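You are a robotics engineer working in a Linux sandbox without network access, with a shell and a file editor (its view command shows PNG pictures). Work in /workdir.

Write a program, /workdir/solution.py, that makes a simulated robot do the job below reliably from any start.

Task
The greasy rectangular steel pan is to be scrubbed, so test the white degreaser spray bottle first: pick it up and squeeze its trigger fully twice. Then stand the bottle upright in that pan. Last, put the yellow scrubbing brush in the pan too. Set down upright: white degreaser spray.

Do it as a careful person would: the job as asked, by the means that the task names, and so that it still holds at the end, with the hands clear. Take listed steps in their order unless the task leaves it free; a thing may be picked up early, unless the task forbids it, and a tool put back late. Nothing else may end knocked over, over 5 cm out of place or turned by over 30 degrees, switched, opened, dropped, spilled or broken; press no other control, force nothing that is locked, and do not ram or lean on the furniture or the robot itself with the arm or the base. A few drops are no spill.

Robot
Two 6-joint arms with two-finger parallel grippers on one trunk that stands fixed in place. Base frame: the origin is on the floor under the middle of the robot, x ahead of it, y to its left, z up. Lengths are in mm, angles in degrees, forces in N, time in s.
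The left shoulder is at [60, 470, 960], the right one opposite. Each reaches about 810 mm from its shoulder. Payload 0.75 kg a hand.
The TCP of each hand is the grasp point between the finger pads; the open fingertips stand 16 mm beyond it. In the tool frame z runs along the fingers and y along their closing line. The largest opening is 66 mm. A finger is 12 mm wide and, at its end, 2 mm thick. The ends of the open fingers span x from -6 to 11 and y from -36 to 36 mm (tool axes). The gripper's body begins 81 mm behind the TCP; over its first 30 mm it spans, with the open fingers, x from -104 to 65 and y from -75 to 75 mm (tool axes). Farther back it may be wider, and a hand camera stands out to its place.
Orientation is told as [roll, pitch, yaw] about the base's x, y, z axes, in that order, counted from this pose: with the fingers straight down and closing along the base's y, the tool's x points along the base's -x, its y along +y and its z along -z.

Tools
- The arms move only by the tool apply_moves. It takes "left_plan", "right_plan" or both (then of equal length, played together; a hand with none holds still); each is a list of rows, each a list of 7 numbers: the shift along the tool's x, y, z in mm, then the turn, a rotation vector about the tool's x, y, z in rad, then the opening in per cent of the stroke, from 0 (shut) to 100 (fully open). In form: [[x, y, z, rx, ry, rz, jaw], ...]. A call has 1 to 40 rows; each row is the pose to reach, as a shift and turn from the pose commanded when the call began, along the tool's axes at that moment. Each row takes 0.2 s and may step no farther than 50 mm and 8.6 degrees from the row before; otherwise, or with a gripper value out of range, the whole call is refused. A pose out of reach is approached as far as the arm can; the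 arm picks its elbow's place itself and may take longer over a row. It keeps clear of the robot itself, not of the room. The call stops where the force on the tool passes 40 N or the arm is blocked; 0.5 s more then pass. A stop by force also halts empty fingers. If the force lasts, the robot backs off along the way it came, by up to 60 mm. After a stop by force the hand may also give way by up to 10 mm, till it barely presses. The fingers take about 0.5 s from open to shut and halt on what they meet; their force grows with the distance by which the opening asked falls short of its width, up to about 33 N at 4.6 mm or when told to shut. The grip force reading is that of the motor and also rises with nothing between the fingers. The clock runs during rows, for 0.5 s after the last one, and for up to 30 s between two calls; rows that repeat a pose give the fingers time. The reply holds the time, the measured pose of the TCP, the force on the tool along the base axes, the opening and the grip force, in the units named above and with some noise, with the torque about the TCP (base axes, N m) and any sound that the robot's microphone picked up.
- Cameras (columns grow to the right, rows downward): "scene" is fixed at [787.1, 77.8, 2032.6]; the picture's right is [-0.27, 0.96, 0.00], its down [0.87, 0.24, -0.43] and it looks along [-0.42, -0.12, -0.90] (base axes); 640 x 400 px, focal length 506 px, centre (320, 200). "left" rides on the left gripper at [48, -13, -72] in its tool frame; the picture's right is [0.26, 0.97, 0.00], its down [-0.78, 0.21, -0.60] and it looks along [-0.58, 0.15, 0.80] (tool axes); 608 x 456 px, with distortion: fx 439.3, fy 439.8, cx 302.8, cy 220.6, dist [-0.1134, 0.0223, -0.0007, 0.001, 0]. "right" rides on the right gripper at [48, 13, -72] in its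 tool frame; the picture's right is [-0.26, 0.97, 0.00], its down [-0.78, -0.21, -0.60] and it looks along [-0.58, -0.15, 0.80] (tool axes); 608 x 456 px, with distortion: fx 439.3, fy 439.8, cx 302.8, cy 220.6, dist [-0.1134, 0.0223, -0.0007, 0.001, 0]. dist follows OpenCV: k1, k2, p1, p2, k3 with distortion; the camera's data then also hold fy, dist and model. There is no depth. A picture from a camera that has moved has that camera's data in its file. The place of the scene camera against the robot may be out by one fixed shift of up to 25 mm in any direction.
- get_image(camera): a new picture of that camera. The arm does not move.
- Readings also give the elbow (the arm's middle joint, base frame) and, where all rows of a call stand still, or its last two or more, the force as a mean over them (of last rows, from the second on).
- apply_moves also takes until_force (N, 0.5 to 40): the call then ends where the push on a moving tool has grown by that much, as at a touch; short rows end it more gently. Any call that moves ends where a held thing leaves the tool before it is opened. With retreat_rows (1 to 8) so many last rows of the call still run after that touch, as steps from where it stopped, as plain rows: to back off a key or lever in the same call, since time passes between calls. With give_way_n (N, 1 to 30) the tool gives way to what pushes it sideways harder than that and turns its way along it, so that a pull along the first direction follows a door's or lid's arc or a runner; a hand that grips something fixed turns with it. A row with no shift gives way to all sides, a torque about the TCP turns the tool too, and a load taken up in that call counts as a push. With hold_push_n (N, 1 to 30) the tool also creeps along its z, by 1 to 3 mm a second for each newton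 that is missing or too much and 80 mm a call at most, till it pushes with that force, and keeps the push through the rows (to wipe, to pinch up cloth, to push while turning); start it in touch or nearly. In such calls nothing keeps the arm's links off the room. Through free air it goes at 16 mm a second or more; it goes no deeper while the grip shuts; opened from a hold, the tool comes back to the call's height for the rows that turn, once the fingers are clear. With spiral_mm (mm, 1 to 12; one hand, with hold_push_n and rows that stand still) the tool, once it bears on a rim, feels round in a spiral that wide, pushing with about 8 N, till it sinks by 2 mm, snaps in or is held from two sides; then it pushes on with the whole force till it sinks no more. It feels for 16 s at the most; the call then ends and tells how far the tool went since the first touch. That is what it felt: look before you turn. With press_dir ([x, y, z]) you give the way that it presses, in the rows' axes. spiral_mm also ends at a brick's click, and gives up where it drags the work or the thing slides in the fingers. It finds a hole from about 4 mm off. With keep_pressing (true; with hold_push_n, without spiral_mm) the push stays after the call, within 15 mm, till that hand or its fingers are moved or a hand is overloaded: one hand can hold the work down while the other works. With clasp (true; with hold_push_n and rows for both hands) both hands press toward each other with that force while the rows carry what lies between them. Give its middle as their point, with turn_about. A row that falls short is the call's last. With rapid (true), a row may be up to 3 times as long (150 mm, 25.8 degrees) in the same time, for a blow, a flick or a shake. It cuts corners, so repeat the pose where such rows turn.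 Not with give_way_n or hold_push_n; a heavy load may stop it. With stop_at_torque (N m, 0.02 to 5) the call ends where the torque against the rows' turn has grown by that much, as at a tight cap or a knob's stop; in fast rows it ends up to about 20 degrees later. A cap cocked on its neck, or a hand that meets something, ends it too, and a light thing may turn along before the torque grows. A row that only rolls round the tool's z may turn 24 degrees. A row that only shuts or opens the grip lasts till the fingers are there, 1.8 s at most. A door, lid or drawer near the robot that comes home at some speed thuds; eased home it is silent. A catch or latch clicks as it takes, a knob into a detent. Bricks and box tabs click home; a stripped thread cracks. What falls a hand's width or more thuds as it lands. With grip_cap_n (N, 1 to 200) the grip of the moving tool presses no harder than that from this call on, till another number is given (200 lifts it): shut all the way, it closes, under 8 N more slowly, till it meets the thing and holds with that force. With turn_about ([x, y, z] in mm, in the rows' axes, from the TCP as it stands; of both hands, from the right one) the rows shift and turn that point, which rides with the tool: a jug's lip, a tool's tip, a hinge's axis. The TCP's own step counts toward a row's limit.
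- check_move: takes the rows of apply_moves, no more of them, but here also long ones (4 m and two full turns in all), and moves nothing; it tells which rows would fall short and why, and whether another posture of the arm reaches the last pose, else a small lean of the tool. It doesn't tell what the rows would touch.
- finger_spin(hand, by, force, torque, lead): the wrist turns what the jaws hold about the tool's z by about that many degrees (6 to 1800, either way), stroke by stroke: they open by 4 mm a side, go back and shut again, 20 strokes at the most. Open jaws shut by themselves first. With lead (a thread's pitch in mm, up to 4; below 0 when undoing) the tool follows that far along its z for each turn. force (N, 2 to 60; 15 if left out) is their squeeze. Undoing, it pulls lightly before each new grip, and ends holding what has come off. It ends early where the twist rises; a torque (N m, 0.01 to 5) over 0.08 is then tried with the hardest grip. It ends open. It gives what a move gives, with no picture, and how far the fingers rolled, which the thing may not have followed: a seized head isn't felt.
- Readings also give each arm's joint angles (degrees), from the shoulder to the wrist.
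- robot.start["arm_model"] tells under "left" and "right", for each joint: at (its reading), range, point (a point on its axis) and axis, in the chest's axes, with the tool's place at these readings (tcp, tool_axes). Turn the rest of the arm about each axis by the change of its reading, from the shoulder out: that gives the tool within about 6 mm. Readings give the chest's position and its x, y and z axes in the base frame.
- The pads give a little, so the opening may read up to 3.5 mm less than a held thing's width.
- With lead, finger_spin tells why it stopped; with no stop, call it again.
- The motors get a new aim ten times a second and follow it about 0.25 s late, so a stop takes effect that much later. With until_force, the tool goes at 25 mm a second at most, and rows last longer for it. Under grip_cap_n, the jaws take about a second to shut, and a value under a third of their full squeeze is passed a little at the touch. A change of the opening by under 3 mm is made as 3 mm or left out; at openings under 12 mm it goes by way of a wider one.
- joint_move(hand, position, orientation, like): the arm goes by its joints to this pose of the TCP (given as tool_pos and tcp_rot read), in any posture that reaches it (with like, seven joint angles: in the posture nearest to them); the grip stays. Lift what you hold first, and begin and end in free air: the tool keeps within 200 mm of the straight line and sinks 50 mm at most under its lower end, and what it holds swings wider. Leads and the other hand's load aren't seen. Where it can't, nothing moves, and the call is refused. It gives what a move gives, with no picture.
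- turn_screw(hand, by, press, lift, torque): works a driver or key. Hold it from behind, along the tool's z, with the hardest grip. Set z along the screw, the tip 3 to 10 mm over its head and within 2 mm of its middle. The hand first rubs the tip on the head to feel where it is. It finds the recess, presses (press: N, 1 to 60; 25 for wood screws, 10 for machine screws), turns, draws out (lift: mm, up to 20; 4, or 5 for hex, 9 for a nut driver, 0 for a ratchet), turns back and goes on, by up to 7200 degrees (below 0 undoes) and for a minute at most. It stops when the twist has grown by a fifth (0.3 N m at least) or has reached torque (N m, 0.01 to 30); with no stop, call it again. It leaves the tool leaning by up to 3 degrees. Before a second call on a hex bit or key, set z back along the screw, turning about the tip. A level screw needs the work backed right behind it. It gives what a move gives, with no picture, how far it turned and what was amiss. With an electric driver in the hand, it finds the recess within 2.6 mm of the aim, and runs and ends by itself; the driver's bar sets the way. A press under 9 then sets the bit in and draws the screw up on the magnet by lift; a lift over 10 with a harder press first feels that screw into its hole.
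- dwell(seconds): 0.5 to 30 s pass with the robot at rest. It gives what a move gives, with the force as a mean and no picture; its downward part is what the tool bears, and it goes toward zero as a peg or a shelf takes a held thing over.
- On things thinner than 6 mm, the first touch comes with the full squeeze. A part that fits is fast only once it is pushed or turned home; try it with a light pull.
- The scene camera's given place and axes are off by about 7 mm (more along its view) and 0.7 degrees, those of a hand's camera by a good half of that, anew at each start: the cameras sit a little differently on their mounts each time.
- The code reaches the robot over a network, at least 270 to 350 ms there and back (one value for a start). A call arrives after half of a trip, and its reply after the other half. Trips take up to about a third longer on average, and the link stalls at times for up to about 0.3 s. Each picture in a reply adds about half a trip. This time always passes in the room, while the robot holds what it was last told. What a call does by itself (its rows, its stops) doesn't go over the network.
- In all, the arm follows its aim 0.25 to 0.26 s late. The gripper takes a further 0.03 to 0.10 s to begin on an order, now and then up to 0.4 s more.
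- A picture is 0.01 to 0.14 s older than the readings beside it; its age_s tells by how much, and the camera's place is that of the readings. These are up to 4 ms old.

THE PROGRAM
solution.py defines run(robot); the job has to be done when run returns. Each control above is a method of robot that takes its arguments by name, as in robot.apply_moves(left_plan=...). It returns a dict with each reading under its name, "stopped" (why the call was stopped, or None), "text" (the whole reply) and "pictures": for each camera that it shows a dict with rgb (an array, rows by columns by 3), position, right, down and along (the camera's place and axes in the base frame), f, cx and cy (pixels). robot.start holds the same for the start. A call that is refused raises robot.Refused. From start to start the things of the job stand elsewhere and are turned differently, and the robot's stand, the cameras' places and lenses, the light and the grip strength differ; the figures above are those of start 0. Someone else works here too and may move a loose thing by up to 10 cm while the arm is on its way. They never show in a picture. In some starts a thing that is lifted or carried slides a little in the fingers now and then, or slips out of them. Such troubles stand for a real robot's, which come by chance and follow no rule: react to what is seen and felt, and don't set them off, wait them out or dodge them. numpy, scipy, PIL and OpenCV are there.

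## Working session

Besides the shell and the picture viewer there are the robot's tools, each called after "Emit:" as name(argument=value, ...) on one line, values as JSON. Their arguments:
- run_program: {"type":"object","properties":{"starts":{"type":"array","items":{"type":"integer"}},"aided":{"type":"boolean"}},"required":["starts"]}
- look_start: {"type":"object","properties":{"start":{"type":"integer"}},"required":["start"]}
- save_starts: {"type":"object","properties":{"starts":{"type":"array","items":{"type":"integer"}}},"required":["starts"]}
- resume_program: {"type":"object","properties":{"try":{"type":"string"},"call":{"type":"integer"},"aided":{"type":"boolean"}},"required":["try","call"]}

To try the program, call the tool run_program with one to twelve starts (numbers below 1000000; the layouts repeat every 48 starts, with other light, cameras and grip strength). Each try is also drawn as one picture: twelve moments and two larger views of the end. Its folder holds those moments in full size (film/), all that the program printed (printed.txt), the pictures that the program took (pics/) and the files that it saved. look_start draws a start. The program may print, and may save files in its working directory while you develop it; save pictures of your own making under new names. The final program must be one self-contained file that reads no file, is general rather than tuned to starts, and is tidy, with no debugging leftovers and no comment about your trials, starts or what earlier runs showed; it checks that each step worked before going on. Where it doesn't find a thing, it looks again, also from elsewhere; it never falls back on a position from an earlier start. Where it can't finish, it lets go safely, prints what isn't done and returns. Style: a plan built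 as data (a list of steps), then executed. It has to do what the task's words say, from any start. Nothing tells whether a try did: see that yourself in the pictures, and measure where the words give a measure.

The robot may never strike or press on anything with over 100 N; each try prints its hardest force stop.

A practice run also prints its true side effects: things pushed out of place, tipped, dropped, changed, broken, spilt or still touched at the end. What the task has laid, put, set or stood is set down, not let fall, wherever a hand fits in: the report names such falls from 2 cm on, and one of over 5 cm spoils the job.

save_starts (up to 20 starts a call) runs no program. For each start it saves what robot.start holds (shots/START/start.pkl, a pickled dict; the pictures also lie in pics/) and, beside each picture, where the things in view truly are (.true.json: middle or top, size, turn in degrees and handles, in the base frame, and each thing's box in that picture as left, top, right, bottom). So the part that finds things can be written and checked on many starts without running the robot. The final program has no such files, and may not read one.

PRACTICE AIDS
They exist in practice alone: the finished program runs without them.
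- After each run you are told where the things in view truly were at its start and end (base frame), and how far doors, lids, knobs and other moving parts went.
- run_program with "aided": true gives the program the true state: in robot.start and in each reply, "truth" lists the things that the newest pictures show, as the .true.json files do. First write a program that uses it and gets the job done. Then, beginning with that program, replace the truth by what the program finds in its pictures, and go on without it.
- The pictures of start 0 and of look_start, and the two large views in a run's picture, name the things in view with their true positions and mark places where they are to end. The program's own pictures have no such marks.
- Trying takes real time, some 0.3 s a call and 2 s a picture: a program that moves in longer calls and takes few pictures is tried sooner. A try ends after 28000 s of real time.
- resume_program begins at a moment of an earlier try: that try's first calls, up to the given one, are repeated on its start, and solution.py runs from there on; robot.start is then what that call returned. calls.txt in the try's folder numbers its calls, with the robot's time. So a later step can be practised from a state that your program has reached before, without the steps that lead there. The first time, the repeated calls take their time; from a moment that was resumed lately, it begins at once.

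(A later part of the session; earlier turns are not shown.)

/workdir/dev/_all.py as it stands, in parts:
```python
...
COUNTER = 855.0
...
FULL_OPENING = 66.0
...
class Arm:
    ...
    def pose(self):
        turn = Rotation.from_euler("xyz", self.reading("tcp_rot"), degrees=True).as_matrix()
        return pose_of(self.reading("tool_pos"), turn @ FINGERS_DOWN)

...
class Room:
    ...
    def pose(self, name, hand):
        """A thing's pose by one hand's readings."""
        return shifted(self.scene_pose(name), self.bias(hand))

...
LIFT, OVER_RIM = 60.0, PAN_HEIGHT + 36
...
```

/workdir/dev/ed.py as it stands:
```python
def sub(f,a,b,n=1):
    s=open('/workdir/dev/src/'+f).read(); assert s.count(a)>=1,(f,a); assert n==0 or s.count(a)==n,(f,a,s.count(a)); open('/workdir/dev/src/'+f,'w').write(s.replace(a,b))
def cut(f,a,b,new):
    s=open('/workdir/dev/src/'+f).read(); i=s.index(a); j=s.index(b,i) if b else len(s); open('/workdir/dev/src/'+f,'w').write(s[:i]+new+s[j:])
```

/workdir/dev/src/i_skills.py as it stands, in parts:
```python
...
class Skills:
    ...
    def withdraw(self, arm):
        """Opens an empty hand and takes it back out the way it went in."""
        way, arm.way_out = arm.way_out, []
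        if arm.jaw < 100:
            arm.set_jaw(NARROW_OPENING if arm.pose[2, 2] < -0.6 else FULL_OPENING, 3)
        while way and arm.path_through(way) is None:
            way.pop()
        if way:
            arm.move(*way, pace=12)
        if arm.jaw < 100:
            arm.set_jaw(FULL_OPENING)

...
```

```bash
cd /workdir/dev; python - <<'E'
from ed import *
sub('i_skills.py','"""Opens an empty hand and takes it back out the way it went in."""','"""Opens an empty hand and takes it back out the way it went in; low down, the fingers open only narrowly."""')
sub('i_skills.py',"NARROW_OPENING if arm.pose[2, 2] < -0.6 else FULL_OPENING","NARROW_OPENING if arm.pose[2, 3] < COUNTER + OVER_RIM else FULL_OPENING")
E
cd ..; grep -v "TEXT\|bottle sc\|brush sc\|survey" runs/041_start2028/log.txt | cut -c1-170; grep -h "SHUT\|PULL\|REFUSED\|SLIDE\|out of reach" runs/041*/log.txt | cut -c1-150 | awk '/SHUT/{printf "%s %s | ", $4, $NF; next} /PULL/{printf "%s %.2f ;\n",$4,$5; next} {print}' | paste - - - -; grep -h "touch" runs/041*/log.txt | cut -c1-140
```

```text
take the hands out of the view
find the pan, the bottle and the brush
pick up the bottle
   [6 t9] pick right bottle bearing -90 dip -8
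   [29 t48] picked right bottle open 32.0 grip [ -2.   -5.8 211.2] bias [ 5.7 16.2  3.1] true [ 550.9 -193.6  915. ] yaw 156 tilt 1
bring the free hand to the trigger
   [29 t48] route right 2 legs
   [33 t68] carried to [378.3 101.  994.4] yaw 160 err 2.1 open 31.3 q [ 57.  22.  76. -37. -21.  41.]
squeeze the trigger fully
   [54 t102] SHUT 50.0 true [361.  105.6 984. ] yaw 158 tilt 3 inpan [ 66.7 -32.  129. ] trigger 22.0
   [57 t113] PULL 22 0.6617876125461073
squeeze the trigger fully again
   [64 t128] SHUT 50.7 true [362.  105.5 981. ] yaw 157 tilt 3 inpan [ 65.9 -31.5 126. ] trigger 22.0
   [67 t139] PULL 22 0.6728091195561607
stand the bottle upright in the pan
   [75 t158] carried to [528.4  80.4 997.6] yaw 141 err 2.1 open 30.6 q [49. 38. 49. -1. -6.  5.]
   [76 t158] over pan sc 0.70 seen 0.59 bias [-2.5 24.9  3.1] believed [ 63.3 -55.8 139.5] true [514.8  81.6 998. ] yaw 137 tilt 1 inpan [-61.   56.9 143. ]
  setback: a move was stopped: stopped in row 6 (right hand): the force on the tool passed its limit at 40 N (the readings are from after the stop); the commanded pose is
stand the bottle upright in the pan
   [83 t178] carried to [519.3  89.2 999.9] yaw 161 err 2.0 open 30.6 q [ 44.  43.  38. -86. -26.  94.]
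   [84 t178] over pan sc 0.51 seen 0.74 bias [-2.5 24.9  3.1] believed [ 58.9 -44.  141.7] true [504.   90.6 992. ] yaw 158 tilt 1 inpan [-55.3  44.1 137. ]
   [86 t181] over pan sc 0.48 seen 0.75 bias [-2.5 24.9  3.1] believed [ 68.1 -38.3 139.1] true [511.  100.6 989. ] yaw 158 tilt 2 inpan [-65.9  38.2 134. ]
   [99 t204] touch 3.4 xy [ 0.6 -0.6] open 29.9 true [509.1  99.7 859. ] yaw 159 tilt 0 inpan [-63.8  38.2   4. ]
pick up the brush
   [107 t220] pick right brush bearing 180 dip 60
  setback: the brush has been moved
pick up the brush
   [113 t228] pick right brush bearing 180 dip 60
   [128 t255] picked right brush open 22.8 grip [-5.3 -0.5 71.6] bias [-2.7 32.6 -4.4] true [ 375. -482.  989.] yaw 160 tilt 0
put the brush in the pan
   [128 t255] route right 2 legs
   [132 t271] carried to [ 425.9   94.2 1022.4] yaw -108 err 3.4 open 22.8 q [ 54.  29.  57.  16.  45. -24.]
   [133 t271] over pan sc 0.68 seen 0.63 bias [-6.9 22.6 -4.4] believed [-18.2   1.4 171.8] true [410.  80. 991.] yaw -105 tilt 22 inpan [ 33.9  12.4 136. ]
   [136 t275] over pan sc 0.75 seen 0.53 bias [-8.5 22.8 -4.4] believed [-32.1 -11.4 160.1] true [406.  67. 991.] yaw -106 tilt 14 inpan [ 43.2  22.3 136. ]
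   [149 t299] touch 1.5 xy [0.6 0.2] open 22.8 true [400.  62. 859.] yaw -107 tilt 0 inpan [50.7 24.2  4. ]
take the hands clear and look the work over
The job is done.
END calls 158 pics 54 t 315.4 cpu 40
50.0 22.0 | 22 0.66 ;	50.7 22.0 | 22 0.67 ;	   [9 t19] REFUSED joint_move it found no way there; nothing moved [ 31.  20.   0. 109.  18. -48. -14.]	50.4 22.0 | 22 0.59 ;
50.4 22.0 | 22 0.59 ;	50.2 22.0 | 22 0.64 ;	49.1 22.0 | 22 0.61 ;	50.6 22.0 | 22 0.56 ;
50.6 22.0 | 22 0.57 ;	48.5 22.0 | 22 0.54 ;	49.2 22.0 | 22 0.61 ;	49.6 22.0 | 22 0.63 ;
50.0 22.0 | 22 0.63 ;	49.9 22.0 | 20 0.58 ;	50.2 22.0 | 22 0.57 ;	50.4 22.0 | 22 0.59 ;
50.7 22.0 | 22 0.56 ;	49.3 22.0 | 22 0.56 ;	46.8 22.0 | 22 0.63 ;	49.5 22.0 | 22 0.62 ;
47.0 22.0 | 22 0.63 ;	47.5 22.0 | 22 0.61 ;	48.6 22.0 | 22 0.66 ;	48.9 22.0 | 22 0.69 ;
50.7 22.0 | 22 0.57 ;	50.7 22.0 | 22 0.59 ;		
   [99 t204] touch 3.4 xy [ 0.6 -0.6] open 29.9 true [509.1  99.7 859. ] yaw 159 tilt 0 inpan [-63.8  38.2   4. ]
   [149 t299] touch 1.5 xy [0.6 0.2] open 22.8 true [400.  62. 859.] yaw -107 tilt 0 inpan [50.7 24.2  4. ]
   [39 t78] touch -3.3 xy [-0.5 -0.4] open 31.7 true [ 601.1 -240.5  855. ] yaw 91 tilt 3
   [124 t274] touch 5.4 xy [-0.9 -0.1] open 32.1 true [579.   57.9 859. ] yaw 128 tilt 2 inpan [ 64.3 -41.7   4. ]
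   [161 t354] touch -5.2 xy [ 1.2 -0. ] open 21.6 true [308. -88. 855.] yaw 152 tilt 0
   [207 t442] touch -2.3 xy [ 1.6 -2.5] open 21.0 true [465. 117. 859.] yaw -156 tilt 0 inpan [-39.1  34.5   4. ]
   [96 t212] touch -0.1 xy [ 0.1 -0.5] open 32.0 true [377.2 130.  858. ] yaw -162 tilt 2 inpan [-69.6 -49.9   3. ]
   [137 t290] touch -1.2 xy [-0.4  1.4] open 21.3 true [418.  12. 859.] yaw 53 tilt 0 inpan [ 51.5 -19.6   4. ]
   [91 t182] touch 7.1 xy [-0.7 -0.4] open 32.0 true [536.2  33.  859. ] yaw 130 tilt 0 inpan [ 77.1 -53.    4. ]
   [132 t267] touch 5.0 xy [-0.9  2.9] open 21.1 true [405.  90. 859.] yaw 56 tilt 0 inpan [-56.9  -3.    4. ]
   [100 t223] touch -3.4 xy [-0.9 -0.4] open 32.2 true [462.9  29.5 859. ] yaw 89 tilt 3 inpan [80.8 41.8  4. ]
   [141 t306] touch -1.9 xy [2.3 2. ] open 21.4 true [339. -25. 859.] yaw -65 tilt 0 inpan [-40.1 -19.1   4. ]
   [103 t241] touch -2.4 xy [-0.8  0.4] open 31.2 true [343.3 175.9 859. ] yaw 28 tilt 1 inpan [-50.6 -47.3   4. ]
   [144 t326] touch -1.0 xy [0.8 0.6] open 22.8 true [410.  79. 859.] yaw 60 tilt 2 inpan [28.9 39.5  4. ]
   [40 t77] touch -5.0 xy [ 0.6 -0.3] open 32.0 true [ 598.1 -211.1  854. ] yaw 141 tilt 2
   [144 t310] touch -3.7 xy [-0.6 -0.2] open 31.7 true [400.5 128.5 859. ] yaw 123 tilt 3 inpan [75.6 57.1  4. ]
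   [186 t392] touch -0.2 xy [0.7 1.2] open 21.6 true [419.  -6. 859.] yaw -135 tilt 0 inpan [-58.2  34.    4. ]
   [99 t214] touch 8.0 xy [-1.5  0. ] open 30.9 true [502.7  96.8 859. ] yaw 151 tilt 2 inpan [ 68.6 -48.4   4. ]
   [93 t199] touch 3.6 xy [ 0.5 -1.1] open 30.9 true [454.5 116.3 858. ] yaw 46 tilt 2 inpan [64.5 40.2  3. ]
   [134 t279] touch -0.3 xy [0.1 1. ] open 23.1 true [489.  -7. 859.] yaw -146 tilt 1 inpan [-60.4  12.2   4. ]
   [92 t203] touch 11.4 xy [ 0.  -0.5] open 30.8 true [481.5  71.5 859. ] yaw 33 tilt 2 inpan [ 75.  -52.5   4. ]
   [141 t298] touch -0.0 xy [-0.5  0.7] open 23.0 true [345. 105. 859.] yaw 68 tilt 3 inpan [-55.6  -0.3   4. ]
   [94 t199] touch -0.5 xy [-0.3 -0.5] open 32.0 true [358.9 135.9 859. ] yaw 39 tilt 0 inpan [-79.  -53.7   4. ]
   [131 t273] touch 0.2 xy [0.4 1. ] open 20.8 true [334. -31. 855.] yaw 145 tilt 1
   [180 t376] touch 1.4 xy [2.6 1.2] open 21.1 true [518. 217. 859.] yaw 110 tilt 0 inpan [85.3 16.1  4. ]
   [39 t78] touch -0.2 xy [-0.1 -0.4] open 32.0 true [321.1 -69.8 855. ] yaw -160 tilt 0
   [129 t264] touch 2.4 xy [-1.2 -0.3] open 31.6 true [461.6 160.  859. ] yaw -68 tilt 1 inpan [-72.3   0.    4. ]
   [170 t348] touch 30.1 xy [0.7 0.9] open 23.8 true [338. 149. 856.] yaw 68 tilt 23 inpan [51.6 -6.2  1. ]
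```

```bash
cd /workdir/dev && ls && wc -l src/*.py && cat mk.sh
```

```text
_all.py
bg
brushfit.py
common.py
dbg.py
ed.py
ex1.py
ex10.py
ex11.py
ex12.py
ex13.py
ex14.py
ex2.py
ex3.py
ex4.py
ex5.py
ex6.py
ex7.py
ex8.py
ex9.py
exlib.py
fingerfit.py
h.png
h1.png
harness.py
kin.py
ld.py
lib0.py
m0.png
m1.png
m2.png
m3.png
mk.sh
mkres.py
mkset.py
montage.py
rect.py
s0.txt
s1.txt
scene_err.npy
sets.pkl
shapefit.py
sheet.py
sim.py
src
src_036
src_040
st.py
t1.py
t10.py
t11.py
t12.py
t2.py
t3.py
t4.py
t5.py
t6.py
t7.py
t8.py
t9.py
t_c.py
t_close.py
t_first.py
t_hand.py
t_look.py
t_mv.py
t_plan.py
t_r.py
t_scene.py
t_slide.py
t_top.py
t_trig.py
t_yaw.py
x1.py
x2.py
x3.py
   122 src/a_geom.py
    99 src/b_kin.py
   103 src/c_shapes.py
   360 src/d_vision.py
   204 src/e_space.py
   199 src/f_robot.py
   155 src/g_room.py
   433 src/h_plans.py
   274 src/i_skills.py
   209 src/j_job.py
  2158 total
#!/bin/bash
cd /workdir/dev; if [ "$1" = final ]; then cat src/*.py > ../solution.py; else cat src/*.py harness.py > ../solution.py; fi; python -m pyflakes ../solution.py 2>/dev/null; python -c "import ast;ast.parse(open('/workdir/solution.py').read())"
```

```bash
cd /workdir/dev && cat src/a_geom.py src/b_kin.py src/c_shapes.py
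```

```text
"""Tests the degreaser spray, stands it in the steel pan and lays the scrubbing brush beside it.

One hand holds the bottle by its neck while the other squeezes the trigger against the collar.
The job is the list PLAN at the end of this file. run() always takes the first step that isn't
done, so a step that went wrong, or was undone by someone, is taken up again.
"""

import heapq
import itertools
import warnings
from contextlib import contextmanager
from dataclasses import dataclass
from functools import cache, cached_property, partial

import cv2
import numpy as np
from scipy.spatial.transform import Rotation


class Setback(Exception):
    """A step did not work; the plan is taken up again at the first thing that is still undone."""


class Refusal(Setback):
    """The robot refused a call, and nothing has moved."""


# ---------------------------------------------------------------- geometry
# A pose is a 4 x 4 matrix in the base frame; lengths in mm, angles in degrees.

UP = np.array([0.0, 0.0, 1.0])


def spin(axis, degrees):
    c, s = np.cos(np.radians(degrees)), np.sin(np.radians(degrees))
    i, j = {"x": (1, 2), "y": (2, 0), "z": (0, 1)}[axis]
    matrix = np.eye(3)
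    matrix[i, i], matrix[i, j], matrix[j, i], matrix[j, j] = c, -s, s, c
    return matrix


def pose_of(place=(0, 0, 0), axes=None):
    pose = np.eye(4)
    pose[:3, 3] = place
    if axes is not None:
        pose[:3, :3] = axes
    return pose


def standing(x, y, z, yaw):
    return pose_of((x, y, z), spin("z", yaw))


def inverse(pose):
    return pose_of(-pose[:3, :3].T @ pose[:3, 3], pose[:3, :3].T)


def apply(pose, points):
    return np.asarray(points, float) @ pose[:3, :3].T + pose[:3, 3]


def shifted(pose, by):
    return pose_of(pose[:3, 3] + by, pose[:3, :3])


def turned(pose, axes, about):
    """The pose turned by a base-frame rotation about a base-frame point."""
    return pose_of(about + axes @ (pose[:3, 3] - about), axes @ pose[:3, :3])


def backed(pose, distance):
    """A tool pose drawn back along its fingers."""
    return shifted(pose, -distance * pose[:3, 2])


def turn_vector(axes):
    return Rotation.from_matrix(axes).as_rotvec()


def turn_matrix(vector):
    return Rotation.from_rotvec(vector).as_matrix()


def angle_between(a, b):
    return np.degrees(np.linalg.norm(turn_vector(a[:3, :3].T @ b[:3, :3])))


def distance(a, b):
    return np.linalg.norm(a[:3, 3] - b[:3, 3])


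def blend(a, b, share):
    turn = turn_matrix(share * turn_vector(a[:3, :3].T @ b[:3, :3]))
    return pose_of((1 - share) * a[:3, 3] + share * b[:3, 3], a[:3, :3] @ turn)


def wrap(degrees):
    return (degrees + 180) % 360 - 180


def heading(vector):
    return np.degrees(np.arctan2(vector[1], vector[0]))


def yaw_of(pose):
    return heading(pose[:3, 0])


def tilt_of(pose):
    return np.degrees(np.arccos(np.clip(pose[2, 2], -1, 1)))


def unit(vector):
    return vector / (np.linalg.norm(vector, axis=-1, keepdims=True) + 1e-9)


def righting(axis):
    """The smallest rotation that makes a direction vertical."""
    pivot = np.cross(axis, UP)
    return turn_matrix(unit(pivot) * np.arctan2(np.linalg.norm(pivot), axis[2]))


# ---------------------------------------------------------------- arm kinematics
# A posture is the six moving joints: waist, shoulder, elbow, forearm roll, wrist bend, hand roll.

SIDE = {"left": 1.0, "right": -1.0}
OTHER = {"left": "right", "right": "left"}
UPPER_ARM, UPPER_ARM_BEND, FOREARM, HAND = 305.9, 11.3, 300.0, 200.0
JOINT_LOW = np.array([-175, -104, 2, -175, -105, -175])
JOINT_HIGH = np.array([175, 70, 178, 175, 126, 175])
PARKED = np.array([-40.0, -42, 100, 0, 95, 0])
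FINGERS_DOWN = np.diag([-1.0, 1.0, -1.0])
FINGERS_LEVEL = spin("y", -90) @ FINGERS_DOWN


def shoulder(hand):
    return np.array([60.0, 470.0 * SIDE[hand], 960.0])


def tool_pose(place, bearing, dip, roll=0.0):
    """Fingers pointing along `bearing`, `dip` degrees below level; the camera is underneath."""
    return pose_of(place, spin("z", bearing) @ spin("y", dip) @ FINGERS_LEVEL @ spin("z", roll))


def forward(hand, posture):
    """The tool's pose, the elbow and the wrist in a posture."""
    sense = -SIDE[hand]
    waist = spin("z", sense * posture[0])
    elbow = shoulder(hand) + UPPER_ARM * (waist @ spin("y", posture[1] + UPPER_ARM_BEND))[:, 2]
    forearm = waist @ spin("y", posture[1] + posture[2] - 90)
    wrist = elbow + FOREARM * forearm[:, 0]
    axes = forearm @ spin("x", sense * posture[3]) @ spin("y", posture[4]) @ spin("x", sense * posture[5])
    axes = axes @ FINGERS_LEVEL
    return pose_of(wrist + HAND * axes[:, 2], axes), elbow, wrist


def stretch(hand, pose):
    """How far the wrist is from the shoulder when the tool has this pose."""
    return np.linalg.norm(pose[:3, 3] - HAND * pose[:3, 2] - shoulder(hand))


def postures(hand, pose, margin=3.0):
    """The elbow-up postures that reach a pose, `margin` degrees inside the joints' limits."""
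    wrist = pose[:3, 3] - HAND * pose[:3, 2] - shoulder(hand)
    span = np.linalg.norm(wrist)
    if not 100 < span < UPPER_ARM + FOREARM - 2:
        return []
    bearing, rise = heading(wrist), np.degrees(np.arcsin(wrist[2] / span))
    at_shoulder = np.degrees(np.arccos((UPPER_ARM ** 2 + span ** 2 - FOREARM ** 2) / (2 * UPPER_ARM * span)))
    at_wrist = np.degrees(np.arccos((FOREARM ** 2 + span ** 2 - UPPER_ARM ** 2) / (2 * FOREARM * span)))
    lean, dip = 90 - rise - at_shoulder - UPPER_ARM_BEND, at_wrist - rise
    rest = (spin("z", bearing) @ spin("y", dip)).T @ pose[:3, :3] @ FINGERS_LEVEL.T
    sense, found = -SIDE[hand], []
    for s in (1, -1):
        posture = np.array([sense * bearing, lean, dip + 90 - lean,
                            sense * heading((-s * rest[2, 0], s * rest[1, 0])),
                            s * np.degrees(np.arccos(np.clip(rest[0, 0], -1, 1))),
                            sense * heading((s * rest[0, 2], s * rest[0, 1]))])
        if (posture >= JOINT_LOW + margin).all() and (posture <= JOINT_HIGH - margin).all():
            found.append(posture)
    return found


def nearest_posture(hand, pose, like):
    return min(postures(hand, pose), key=lambda p: np.abs(p - like).sum(), default=None)


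def posture_with(hand, arm_joints, axes, like):
    """The posture with these waist, shoulder and elbow angles that gives the tool these axes, or None."""
    wrist = forward(hand, (*arm_joints, 0, 0, 0))[2]
    return nearest_posture(hand, pose_of(wrist + HAND * axes[:, 2], axes), like)


def leaning(hand, posture, lean):
    """The posture with another shoulder angle but the tool's height and axes kept, or None."""
    tool, _, wrist = forward(hand, posture)
    drop = shoulder(hand)[2] + UPPER_ARM * np.cos(np.radians(lean + UPPER_ARM_BEND)) - wrist[2]
    elbow = np.degrees(np.arcsin(np.clip(drop / FOREARM, -1, 1))) + 90 - lean
    return posture_with(hand, (posture[0], lean, elbow), tool[:3, :3], posture) if elbow > 25 else None


# The bottle is near the payload: far out, the shoulder can hold it and lean forward, but not draw it back.
LADEN_MASSES = np.array([0.85, 0.93, 0.98])     # at the elbow, the wrist and the tool, kg
MOST_MOMENT = 1.13                              # kg m


def overload(hand, posture):
    """By how much the weight of an arm with the bottle is beyond what its shoulder can draw back."""
    tool, elbow, wrist = forward(hand, posture)
    outward = spin("z", -SIDE[hand] * posture[0])[:, 0]
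    return LADEN_MASSES @ (np.array([elbow, wrist, tool[:3, 3]]) - shoulder(hand)) @ outward / 1000 - MOST_MOMENT


def farthest_lean(hand, posture):
    """The largest shoulder angle from which an arm with the bottle can come to this posture."""
    lean = posture[1]
    while (outer := leaning(hand, posture, lean + 2)) is not None and overload(hand, outer) < -0.01:
        lean += 2
    return lean + 0.5


# ---------------------------------------------------------------- shapes
# A shape is a list of convex parts, each given by its corner points. A thing's origin is
# the middle of its foot; x runs toward the bottle's nozzle or along the brush or the pan.

COUNTER = 855.0
BOTTLE_RADIUS, BOTTLE_HEIGHT = 42.0, 310.0
COLLAR, COLLAR_RADIUS = 252.5, 16.4
PAN_HEIGHT, PAN_FLOOR = 100.0, 4.0
PAN_OUTSIDE, PAN_MOUTH, PAN_BOTTOM = np.array([[162.5, 132.5], [147.5, 117.5], [135.0, 105.0]])
BRUSH_HALF, BRUSH_HEIGHT = np.array([82.0, 32.0]), 84.0


def lathe(*rings):
    angles = np.linspace(0, 2 * np.pi, 28, endpoint=False)
    return np.array([(r * np.cos(a), r * np.sin(a), z) for z, r in rings for a in angles])


def plate(half_width, *corners):
    """An x-z polygon, thickened along y."""
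    return np.array([(x, y, z) for x, z in corners for y in (-half_width, half_width)], float)


def slab(heights, *corners):
    """An x-y polygon, mirrored in y and thickened along z."""
    return np.array([(x, s * y, z) for x, y in corners for s in (-1, 1) for z in heights], float)


def tube(half_width, half_depth, *path):
    """An oval tube along an x-z path, as one part for each stretch."""
    path = np.array(path, float)
    across = unit(np.gradient(path, axis=0))[:, ::-1] * (-1, 1)
    angles = np.linspace(0, 2 * np.pi, 12, endpoint=False)
    rings = [[(x + half_depth * np.cos(a) * u, half_width * np.sin(a), z + half_depth * np.cos(a) * v)
              for a in angles] for (x, z), (u, v) in zip(path, across)]
    return [np.array(a + b) for a, b in zip(rings, rings[1:])]


def rounded_rectangle(half, radius, z):
    angles = np.radians([0, 22.5, 45, 67.5, 90])
    return np.array([(sx * (half[0] - radius + radius * np.cos(a)),
                      sy * (half[1] - radius + radius * np.sin(a)), z)
                     for sx in (-1, 1) for sy in (-1, 1) for a in angles])


BOTTLE_BODY = [
    lathe((0, 39), (4, 42), (50, 42), (95, 42), (138, 42), (146, 41.5), (152, 38.8), (191, 20)),
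    lathe((191, 20), (215, 16.1)),
    lathe((215, 16.1), (236.6, 19.1), (240.6, 18.5), (252.5, 12.6)),
    lathe((252.5, 16.4), (272, 16.4)),
]
TRIGGER_PIVOT, TRIGGER_STOP = np.array([33.5, 0, 293]), 22
TRIGGER = [
    plate(5.3, (27, 289), (36.1, 288.4), (42.2, 264.5), (34.2, 262.5)),
    plate(5.3, (42.2, 264.5), (34.2, 262.5), (50.7, 237.1), (55.2, 239.6)),
]
BOTTLE_HEAD = [
    plate(10.2, (-13.3, 272), (11.8, 272), (15.8, 292), (-20.1, 288.5)),
    plate(10.4, (-34.8, 291), (-19, 287.7), (41.6, 294.7), (41, 307), (39, 310), (-22.5, 308.4),
          (-28.8, 305.7), (-32.5, 299.3)),
    plate(7.2, (41, 295.7), (54.7, 295.7), (54.7, 308.8), (41, 308.8)),
]
BRUSH_PARTS = [
    slab((25.5, 32.5), (-81, 16), (-74, 24), (0, 29.2), (41.6, 31.6), (57, 26.8), (74.5, 12.5), (82, 4)),
    *tube(13.7, 8.5, (-61.5, 32), (-66.5, 58), (-62, 68.5), (-51, 75.5), (0, 75.5), (36.5, 75), (48, 67.6),
          (53, 56.5), (59, 32)),
]


@dataclass(frozen=True, eq=False)
class Look:
    """How a thing shows in a picture."""
    parts: list
    colour: str         # its entry in View.channel
    reverse: float      # worth of an edge whose contrast runs the wrong way
    middle: tuple       # the point that it is turned about in a fit
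    inside: list        # points that show its colour


def bottle_look(pulled):
    trigger = [TRIGGER_PIVOT + (part - TRIGGER_PIVOT) @ spin("y", pulled).T for part in TRIGGER]
    return Look(BOTTLE_BODY + BOTTLE_HEAD + trigger, "white", 0.7, (0, 0, 240),
                [(0, 0, z) for z in (30, 70, 150, 180, 210, 240, 300)])


BOTTLE = bottle_look(0)
PLAIN_BOTTLE = Look(BOTTLE_BODY, "white", 0.5, (0, 0, 130), BOTTLE.inside)
BRUSH = Look(BRUSH_PARTS, "yellow", 0.0, (0, 0, 60),
             [(x, 0, z) for x in (-45, -15, 15, 45) for z in (35, 75)])
PAN = Look([rounded_rectangle(PAN_MOUTH, 22, PAN_HEIGHT)], "brown", 0.0, (0, 0, PAN_HEIGHT),
           [(x, y, PAN_HEIGHT) for x in (-100, -35, 35, 100) for y in (-70, 0, 70)])


def finger_parts(opening):
    """Both fingers in the tool's frame."""
    sections = ((16.6, -2.3, 7.7, 0, 1.6), (-45, -22.6, 21, 5.3, 26))
    return [np.array([(x, side * (opening / 2 + y), z) for z, low, high, inner, outer in sections
                      for x in (low, high) for y in (inner, outer)]) for side in (-1, 1)]


FULL_OPENING = 66.0
FINGERS = Look(finger_parts(FULL_OPENING), "black", 0.0, (0, 0, 16), [(0, -37, 8), (0, 37, 8)])
```

```bash
cd /workdir/dev && cat src/d_vision.py
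```

```text
# ---------------------------------------------------------------- vision
# A thing is found by laying its shape's outline over the edges of a picture: a search over
# places and turns first, then a least-squares fit of the pose.

DIRECTIONS = 16
LIKELY, SURE = 0.45, 0.56       # scores of a fit in a hand camera's picture


@dataclass
class Sighting:
    pose: np.ndarray
    score: float        # how well the outline lies on edges, 0 to 1
    seen: float         # share of the outline that is in view
    colour: float       # how well the inside has the thing's colour, 0 to 1

    @property
    def worth(self):
        return self.seen * self.score + (1 - self.seen) * 0.5 + 0.3 * (self.colour - 1)

    def beats(self, score):
        """Whether it scores higher than this; more is asked of an outline of which little is in view."""
        return self.seen > 0.15 and self.score > score + max(0.3 - self.seen, 0)


def sample(image, pixels):
    grid = np.asarray(pixels, np.float32).reshape(len(pixels), -1, 2)
    values = cv2.remap(image, grid, None, cv2.INTER_LINEAR, borderMode=cv2.BORDER_CONSTANT)
    return values.reshape(np.shape(pixels)[:-1] + image.shape[2:])


class View:
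    """A picture, freed of distortion and colour cast, with its camera."""

    def __init__(self, picture, camera=None):
        rgb = np.asarray(picture["rgb"], np.float32)
        self.f, self.centre = picture["f"], np.array([picture["cx"], picture["cy"]], float)
        self.camera = self.camera_of(picture) if camera is None else camera
        self.open = np.ones(rgb.shape[:2], np.float32)
        if picture.get("dist") is not None:
            lens = np.array([[self.f, 0, self.centre[0]], [0, picture.get("fy", self.f), self.centre[1]], [0, 0, 1]])
            self.centre = self.centre + 20
            ideal = np.array([[self.f, 0, self.centre[0]], [0, self.f, self.centre[1]], [0, 0, 1]])
            maps = cv2.initUndistortRectifyMap(lens, np.asarray(picture["dist"], float), None, ideal,
                                               (rgb.shape[1] + 40, rgb.shape[0] + 40), cv2.CV_32FC1)
            rgb = cv2.remap(rgb, *maps, cv2.INTER_LINEAR, borderMode=cv2.BORDER_REPLICATE)
            self.open = cv2.remap(self.open, *maps, cv2.INTER_NEAREST)
        self.open = cv2.erode(self.open, np.ones((5, 5)), borderValue=0)
        some = rgb[::4, ::4].reshape(-1, 3)
        brightest = np.maximum(np.percentile(some, 99, axis=0), 205)
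        self.glare = cv2.erode((cv2.blur(rgb, (2, 2)) > brightest - 7).all(2).astype(np.float32), np.ones((3, 3)))
        high, low = some.max(1), some.min(1)
        grey = some[(high > 70) & (high < 245) & (high - low < 0.33 * high)]
        if len(grey) > 200:
            rgb = rgb / np.median(grey / grey.mean(1, keepdims=True), axis=0).astype(np.float32)
        self.rgb = rgb
        self.channels = {}

    @staticmethod
    def camera_of(picture):
        axes = np.stack([picture[name] for name in ("right", "down", "along")], axis=1)
        return pose_of(picture["position"], Rotation.from_matrix(axes).as_matrix())

    def project(self, points):
        local = apply(inverse(self.camera), points)
        return self.centre + self.f * local[..., :2] / np.maximum(local[..., 2:], 1.0)

    def ray(self, pixel):
        return self.camera[:3, :3] @ np.append((pixel - self.centre) / self.f, 1.0)

    def at_height(self, pixel, z):
        ray = self.ray(pixel)
        return self.camera[:3, 3] + ray * (z - self.camera[2, 3]) / ray[2]

    def hulls(self, parts, pose):
        """For each part in front of the camera: the corners on its outline, and their pixels."""
        to_camera = inverse(self.camera) @ pose
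        for part in parts:
            local = apply(to_camera, part)
            ahead = local[:, 2] > 0.3 * np.hypot(local[:, 0], local[:, 1]) + 5
            if ahead.sum() >= 3:
                pixels = self.centre + self.f * local[ahead, :2] / local[ahead, 2:]
                order = cv2.convexHull(pixels.astype(np.float32), returnPoints=False)[:, 0]
                if len(order) >= 3:
                    yield part[ahead][order], pixels[order]

    def hide(self, parts, pose, margin):
        """Leaves what lies behind these parts out of all fits."""
        for _, pixels in self.hulls(parts, pose):
            corners = np.round(pixels).astype(np.int32)
            cv2.fillConvexPoly(self.open, corners, 0.0)
            cv2.polylines(self.open, [corners], True, 0.0, 2 * margin)

    def telling(self, look):
        """Where an edge of such a thing would show: a white one's doesn't in glare."""
        return self.open * (1 - self.glare) if look.colour == "white" else self.open

    def outline(self, parts, pose, count):
        """About `count` points on the outline: in the thing's frame, as pixels, and their normals."""
        hulls = list(self.hulls(parts, pose))
        if not hulls:
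            return np.zeros((0, 3)), np.zeros((0, 2)), np.zeros((0, 2))
        sides = [np.roll(pixels, -1, axis=0) - pixels for _, pixels in hulls]
        corners, starts = (np.concatenate(x) for x in zip(*hulls))
        ends = np.concatenate([np.roll(c, -1, axis=0) for c, _ in hulls])
        first = np.cumsum([0] + [len(s) for s in sides[:-1]])
        sides = np.concatenate(sides)
        normals = unit(sides[:, ::-1] * (1, -1))
        away = np.linalg.norm(starts + sides / 2 - self.centre, axis=1) / self.f
        lengths = np.linalg.norm(sides, axis=1) * (away < 2) + 1e-6
        reached = np.cumsum(lengths)
        count = int(count * (2 if len(hulls) > 1 else 1))
        marks = (np.arange(count) + 0.5) * reached[-1] / count
        side = np.searchsorted(reached, marks)
        share = 1 - ((reached[side] - marks) / lengths[side])[:, None]
        points = corners[side] + share * (ends[side] - corners[side])
        pixels = self.project(apply(pose, points))
        beyond = (pixels + 1.5 * normals[side]) @ normals.T - (starts * normals).sum(1)
        free = (np.maximum.reduceat(beyond, first, axis=1) > 0).all(1)
        return points[free], pixels[free], normals[side][free]

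    def channel(self, colour):
        """The gradient of a measure that is high inside such a thing, and its colour's likeness."""
        if colour not in self.channels:
            red, green, blue = cv2.split(cv2.GaussianBlur(self.rgb, (0, 0), 0.8))
            high, low = np.maximum(np.maximum(red, green), blue), np.minimum(np.minimum(red, green), blue)
            if colour == "white":
                measure = (low + (red + green + blue) / 3) / 8
                likeness = np.clip((low - 50) / 70, 0, 1) * np.clip(2.2 - 8 * (high - low) / (high + 1), 0, 1)
            elif colour == "yellow":
                likeness = (np.minimum(red, green) - blue - 1.2 * np.maximum(abs(red - green) - 0.2 * high, 0)
                            - 2 * np.maximum(green - red, 0)) / (high + 25)
                measure, likeness = 30 * np.clip(likeness, 0.05, 0.4), np.clip(5 * likeness - 0.5, 0, 1)
            elif colour == "brown":
                measure = -14 * np.log(blue + 25)
                likeness = np.clip(8 * (np.minimum(green, red) - blue) / (high + 10), 0, 1) * (red > 1.05 * green)
            else:
                measure, likeness = -14 * np.log(high + 25), np.clip((130 - high) / 50, 0, 1)
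            gradient = np.dstack([cv2.Sobel(measure, cv2.CV_32F, *order) / 8 for order in ((1, 0), (0, 1))])
            ramp = (cv2.GaussianBlur(gradient, (0, 0), 3) * gradient).sum(2) / ((gradient ** 2).sum(2) + 1e-6)
            gradient *= np.clip(1.25 * (1 - ramp), 0, 1)[..., None]
            self.channels[colour] = gradient, cv2.blur(likeness.astype(np.float32), (3, 3))
        return self.channels[colour]

    @staticmethod
    def edge_worth(gradient, normals, reverse):
        """Strength and likeness (0 to 1) of an outline with these normals, given the gradients."""
        inward = -(gradient[..., 0] * normals[..., 0] + gradient[..., 1] * normals[..., 1])
        aligned = (inward ** 2 / (gradient[..., 0] ** 2 + gradient[..., 1] ** 2 + 0.02)) ** 2
        worth = aligned * np.where(inward > 0, np.float32(1), np.float32(reverse))
        return np.abs(inward) * worth, np.tanh(np.abs(inward) / 0.7) * worth

    def search(self, look, poses, reach, stride, unseen=0.25):
        """Slides each pose's outline by up to `reach` pixels; gives (worth, pose, shift), best first.

        What is out of view counts as much as `unseen`."""
        gradient, likeness = self.channel(look.colour)
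        steps = int(reach // stride)
        rim = 2 * steps + 2
        maps, telling = [], self.telling(look)
        for angle in np.arange(DIRECTIONS) * 2 * np.pi / DIRECTIONS:
            worth = self.edge_worth(gradient, np.float32([np.cos(angle), np.sin(angle)]), look.reverse)[1]
            worth = cv2.dilate(cv2.blur(worth, (2, 2)), np.ones((stride + 1, stride + 1)))
            maps.append(np.where(telling > 0, cv2.blur(worth, (stride + 1, stride + 1)), unseen))
        maps.append(np.where(self.open > 0, likeness, 0.7))
        maps = [np.pad(m[::stride, ::stride], rim, constant_values=unseen if i < DIRECTIONS else 0.7)
                for i, m in enumerate(maps)]
        limit = np.array(maps[0].shape[::-1]) - steps - 1

        def slide(pixels, layers):
            total = np.zeros((2 * steps + 1, 2 * steps + 1), np.float32)
            for (u, v), layer in zip(np.clip(np.round(pixels / stride).astype(int) + rim, steps, limit), layers):
                total += maps[layer][v - steps:v + steps + 1, u - steps:u + steps + 1]
            return total / len(pixels)

        found = []
        for pose in poses:
            _, pixels, normals = self.outline(look.parts, pose, 110)
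            if len(pixels):
                layers = np.round(np.arctan2(normals[:, 1], normals[:, 0]) * DIRECTIONS / (2 * np.pi)).astype(int)
                total = slide(pixels, layers % DIRECTIONS)
                total += 0.3 * slide(self.project(apply(pose, look.inside)), itertools.repeat(DIRECTIONS))
                v, u = np.unravel_index(total.argmax(), total.shape)
                found.append((total[v, u], pose, (np.array([u, v]) - steps) * stride))
        return sorted(found, key=lambda f: -f[0])

    def fit(self, look, pose, slack, reaches=(8, 5, 3, 3)):
        """Draws the pose onto the nearest edges. slack: expected error along and about x, y, z."""
        gradient, likeness = self.channel(look.colour)
        spread = np.concatenate([slack[:3], np.radians(slack[3:])])
        moved, telling = np.zeros(6), self.telling(look)
        for reach in reaches:
            points, pixels, normals = self.outline(look.parts, pose, 260)
            shown = sample(telling, pixels) > 0.99 if len(pixels) else np.zeros(0, bool)
            if shown.sum() < 12:
                return Sighting(pose, 0.0, 0.0, 0.0)
            points, pixels, normals = apply(pose, points[shown]), pixels[shown], normals[shown]
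            offsets = np.linspace(-reach, reach, 4 * reach + 1)
            across = sample(gradient, pixels[:, None] + offsets[:, None] * normals[:, None])
            strength, worth = self.edge_worth(across, normals[:, None], look.reverse)
            peak = np.zeros(strength.shape, bool)
            peak[:, 1:-1] = (strength[:, 1:-1] >= strength[:, :-2]) & (strength[:, 1:-1] > strength[:, 2:])
            best = (peak * worth * strength ** 0.3 * np.exp(-(offsets / reach) ** 2)).argmax(1)
            rows = np.arange(len(best))
            gaps, trust = offsets[best], (worth * peak)[rows, best]
            middle = apply(pose, look.middle)
            nudges = [np.broadcast_to(e, points.shape) for e in np.eye(3)]
            nudges += [np.cross(e, points - middle) for e in np.eye(3)]
            slopes = np.stack([((self.project(points + 1e-3 * n) - pixels) * normals).sum(1) / 1e-3
                               for n in nudges], axis=1)
            step = np.zeros(6)
            for width in np.linspace(0.6 * reach, 0.25 * reach, 5):
                weights = 0.1 * trust / (1 + ((gaps - slopes @ step) / width) ** 2) ** 2
                step = np.linalg.solve(slopes.T @ (weights[:, None] * slopes) + np.diag(spread ** -2.0),
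                                       slopes.T @ (weights * gaps) - moved / spread ** 2)
            moved += step
            pose = shifted(turned(pose, turn_matrix(step[3:]), middle), step[:3])
        near = np.abs(offsets - (slopes @ step)[:, None]) <= 1.3
        inside = self.project(apply(pose, look.inside))
        clear = sample(self.open, inside) > 0.99
        colour = sample(likeness, inside[clear]).mean() if clear.any() else 0.7
        return Sighting(pose, float((worth * near * peak).max(1).mean()), float(shown.mean()), float(colour))


def slid_on_level(view, look, pose, shift):
    """The pose moved on its level so that it shows `shift` pixels away."""
    middle = apply(pose, look.middle)
    return shifted(pose, view.at_height(view.project(middle) + shift, middle[2]) - middle)


def best_of(sightings):
    return max(sightings, key=lambda s: s.worth, default=None)


def surest(sightings):
    return max(filter(None, sightings), key=lambda s: (s.beats(LIKELY), s.worth), default=None)


WORK_AREA = np.array([[200.0, -600.0], [800.0, 500.0]])
ON_LEVEL, CLOSE_BY = np.array([[30, 30, 25, 0.3, 0.3, 20], [15, 15, 15, 4, 4, 15]])     # slacks for View.fit


def colour_patches(view, look, z, least_area):
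    """Middles, on the level z, of the larger patches of a thing's colour in the work area."""
    mask = cv2.morphologyEx((view.channel(look.colour)[1] > 0.5).astype(np.uint8), cv2.MORPH_OPEN, np.ones((3, 3)))
    _, _, stats, middles = cv2.connectedComponentsWithStats(mask)
    scale = (view.camera[2, 3] - z) / view.f
    places = [view.at_height(middle, z) for middle, stat in zip(middles[1:], stats[1:])
              if stat[cv2.CC_STAT_AREA] * scale ** 2 > least_area]
    return [p for p in places if (p[:2] > WORK_AREA[0]).all() and (p[:2] < WORK_AREA[1]).all()]


def likeliest(view, look, poses, reach, stride, count):
    """The best few results of a search, as poses, with only a few at one place."""
    kept = []
    for _, pose, shift in view.search(look, poses, reach, stride):
        pose = slid_on_level(view, look, pose, shift)
        if len(kept) < count and sum(1 + (angle_between(pose, k) < 25) for k in kept if distance(pose, k) < 40) < 3:
            kept.append(pose)
    return kept


def find_among(view, look, poses, reach, count):
    """The best fit near one of some poses, after a coarse and a fine search."""
    rough = likeliest(view, look, poses, reach, 2, count)
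    poses = [shifted(pose @ standing(0, 0, 0, yaw), up * UP) for pose in rough for yaw in range(-8, 9, 4)
             for up in ((-20, 0, 20) if look is PAN else (0,))]
    return best_of(view.fit(look, pose, ON_LEVEL, (4, 3, 3)) for pose in likeliest(view, look, poses, 14, 1, 8))


def area_cells(size):
    return [(x, y) for x in np.arange(WORK_AREA[0, 0] + size / 2, WORK_AREA[1, 0], size)
            for y in np.arange(WORK_AREA[0, 1] + size / 2, WORK_AREA[1, 1], size)]


def find_pan(view):
    poses = [standing(x, y, COUNTER, yaw) for x, y in area_cells(200) for yaw in range(0, 180, 8)]
    return find_among(view, PAN, poses, 56, 4)


def find_brush(view):
    poses = [standing(x, y, COUNTER, yaw) for x, y, _ in colour_patches(view, BRUSH, COUNTER + 55, 1200)
             for yaw in range(0, 360, 10)]
    return find_among(view, BRUSH, poses, 24, 8)


def find_bottle(view):
    cells = [standing(x, y, COUNTER, 0) for x, y in area_cells(100)]
    likely = [cell for _, cell, _ in view.search(PLAIN_BOTTLE, cells, 28, 2)[:16]]
    poses = [cell @ standing(0, 0, 0, yaw) for cell in likely for yaw in range(0, 360, 15)]
    return find_among(view, BOTTLE, poses, 28, 40)


def find_near(view, look, expected, yaws, slack):
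    """Looks in a hand camera's picture for a thing within about `slack` mm of where it is expected."""
    middle = apply(expected, look.middle)
    sight, span = unit(middle - view.camera[:3, 3]), np.linalg.norm(middle - view.camera[:3, 3])
    depths = np.linspace(-slack, slack, 2 * int(round(slack / span / 0.07)) + 1) if slack > 0.035 * span else [0]
    asides, reach = ((-0.7, 0, 0.7), 0.45 * slack) if slack > 0.15 * span else ((0,), slack)
    poses = [shifted(turned(expected @ standing(0, 0, 0, yaw), turn_matrix(np.radians(tilt) * sight), middle),
                     depth * sight + aside * slack * view.camera[:3, 0])
             for yaw, depth, aside, tilt in itertools.product(yaws, depths, asides, (-4, 0, 4) if slack > 12 else (0,))]
    kept = []
    for _, pose, shift in view.search(look, poses, min(view.f * (reach / span + 0.09), 200), 4, 0.35):
        middle = apply(pose, look.middle)
        depth = apply(inverse(view.camera), middle)[2]
        pose = shifted(pose, view.camera[:3, 3] + depth * view.ray(view.project(middle) + shift) - middle)
        if len(kept) < 12 and sum(distance(pose, k) < slack / 3 and angle_between(pose, k) < 10 for k in kept) < 2:
            kept.append(pose)
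    return surest(view.fit(look, pose, CLOSE_BY, (12, 8, 5, 3, 3)) for pose in kept)


def find_about(view, look, expected, slack):
    """Like find_near, but it searches on, ever more widely and round its best find, until it is sure."""
    found = None
    for yaws, more in (((0,), 0), ((-33, -22, -11, 11, 22, 33), 0), ((-24, -12, 0, 12, 24), 15)):
        found = surest([found, find_near(view, look, expected, yaws, slack + more)])
        if found and (slack > 12 or not found.beats(SURE)):
            found = surest([found, find_near(view, look, found.pose, (-12, 0, 12), 14)])
        if found and found.beats(SURE):
            break
    return found


def find_from_afar(view, look):
    """Searches all of the work area that a hand's camera has in view."""
    cells = [standing(x, y, COUNTER, 0) for x, y in area_cells(200)]
    found = [find_near(view, look, cell, range(0, 360, 20), 80) for cell in cells
             if (np.abs(view.project(apply(cell, look.middle)) - view.centre) < view.centre + 40).all()]
    return best_of(s for s in found if s and s.seen > 0.6 and s.colour > 0.45 and abs(s.pose[2, 3] - COUNTER) < 50)


def trigger_pull(view, pose):
    """By how many degrees a close picture shows the trigger pulled, or None."""
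    starts = [find_about(view, bottle_look(angle), pose, 10) for angle in (14, TRIGGER_STOP)]
    found = {angle: surest(view.fit(bottle_look(angle), start.pose, CLOSE_BY, (8, 5, 3, 3)) for start in starts if start)
             for angle in (10, 14, 16, 18, 20, TRIGGER_STOP)}
    scores = {angle: s.score + 0.02 * (angle == TRIGGER_STOP) for angle, s in found.items() if s and s.beats(LIKELY)}
    return max(scores, key=scores.get, default=None)


def collar_slope(view, pose):
    """How steeply a hand's camera looks up at the dark underside of the held bottle's collar, or None."""
    camera = apply(inverse(pose), view.camera[:3, 3])
    toward = unit(camera * (1, 1, 0))
    angles = np.radians(heading(toward) + np.arange(-72, 73, 8))
    shifts = np.array(list(itertools.product(np.arange(-15.0, 29), range(-4, 5, 2), np.arange(-50.0, 10))))
    shifts = shifts @ np.array([toward, np.cross(UP, toward), UP])
    grey = np.log(cv2.GaussianBlur(view.rgb.mean(2), (0, 0), 1.2) + 10)

    def shade(radius, z):
        arc = np.stack([radius * np.cos(angles), radius * np.sin(angles), np.full(len(angles), z)], axis=1)
        return sample(grey, view.project(apply(pose, arc + shifts[:, None])))

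    underside, side = shade(COLLAR_RADIUS - 0.8, COLLAR), shade(COLLAR_RADIUS, COLLAR + 1.5)
    neck = np.maximum(shade(COLLAR_RADIUS, COLLAR - 7), shade(COLLAR_RADIUS, COLLAR - 10))
    worth = np.tanh((side - underside) / 0.4).mean(1) + np.tanh((neck - underside)[:, 6:-6] / 0.4).mean(1)
    sight = COLLAR_RADIUS * toward + COLLAR * UP + shifts[worth.argmax()] - camera
    return -sight[2] / (sight @ toward) if worth.max() > 1.1 else None
```

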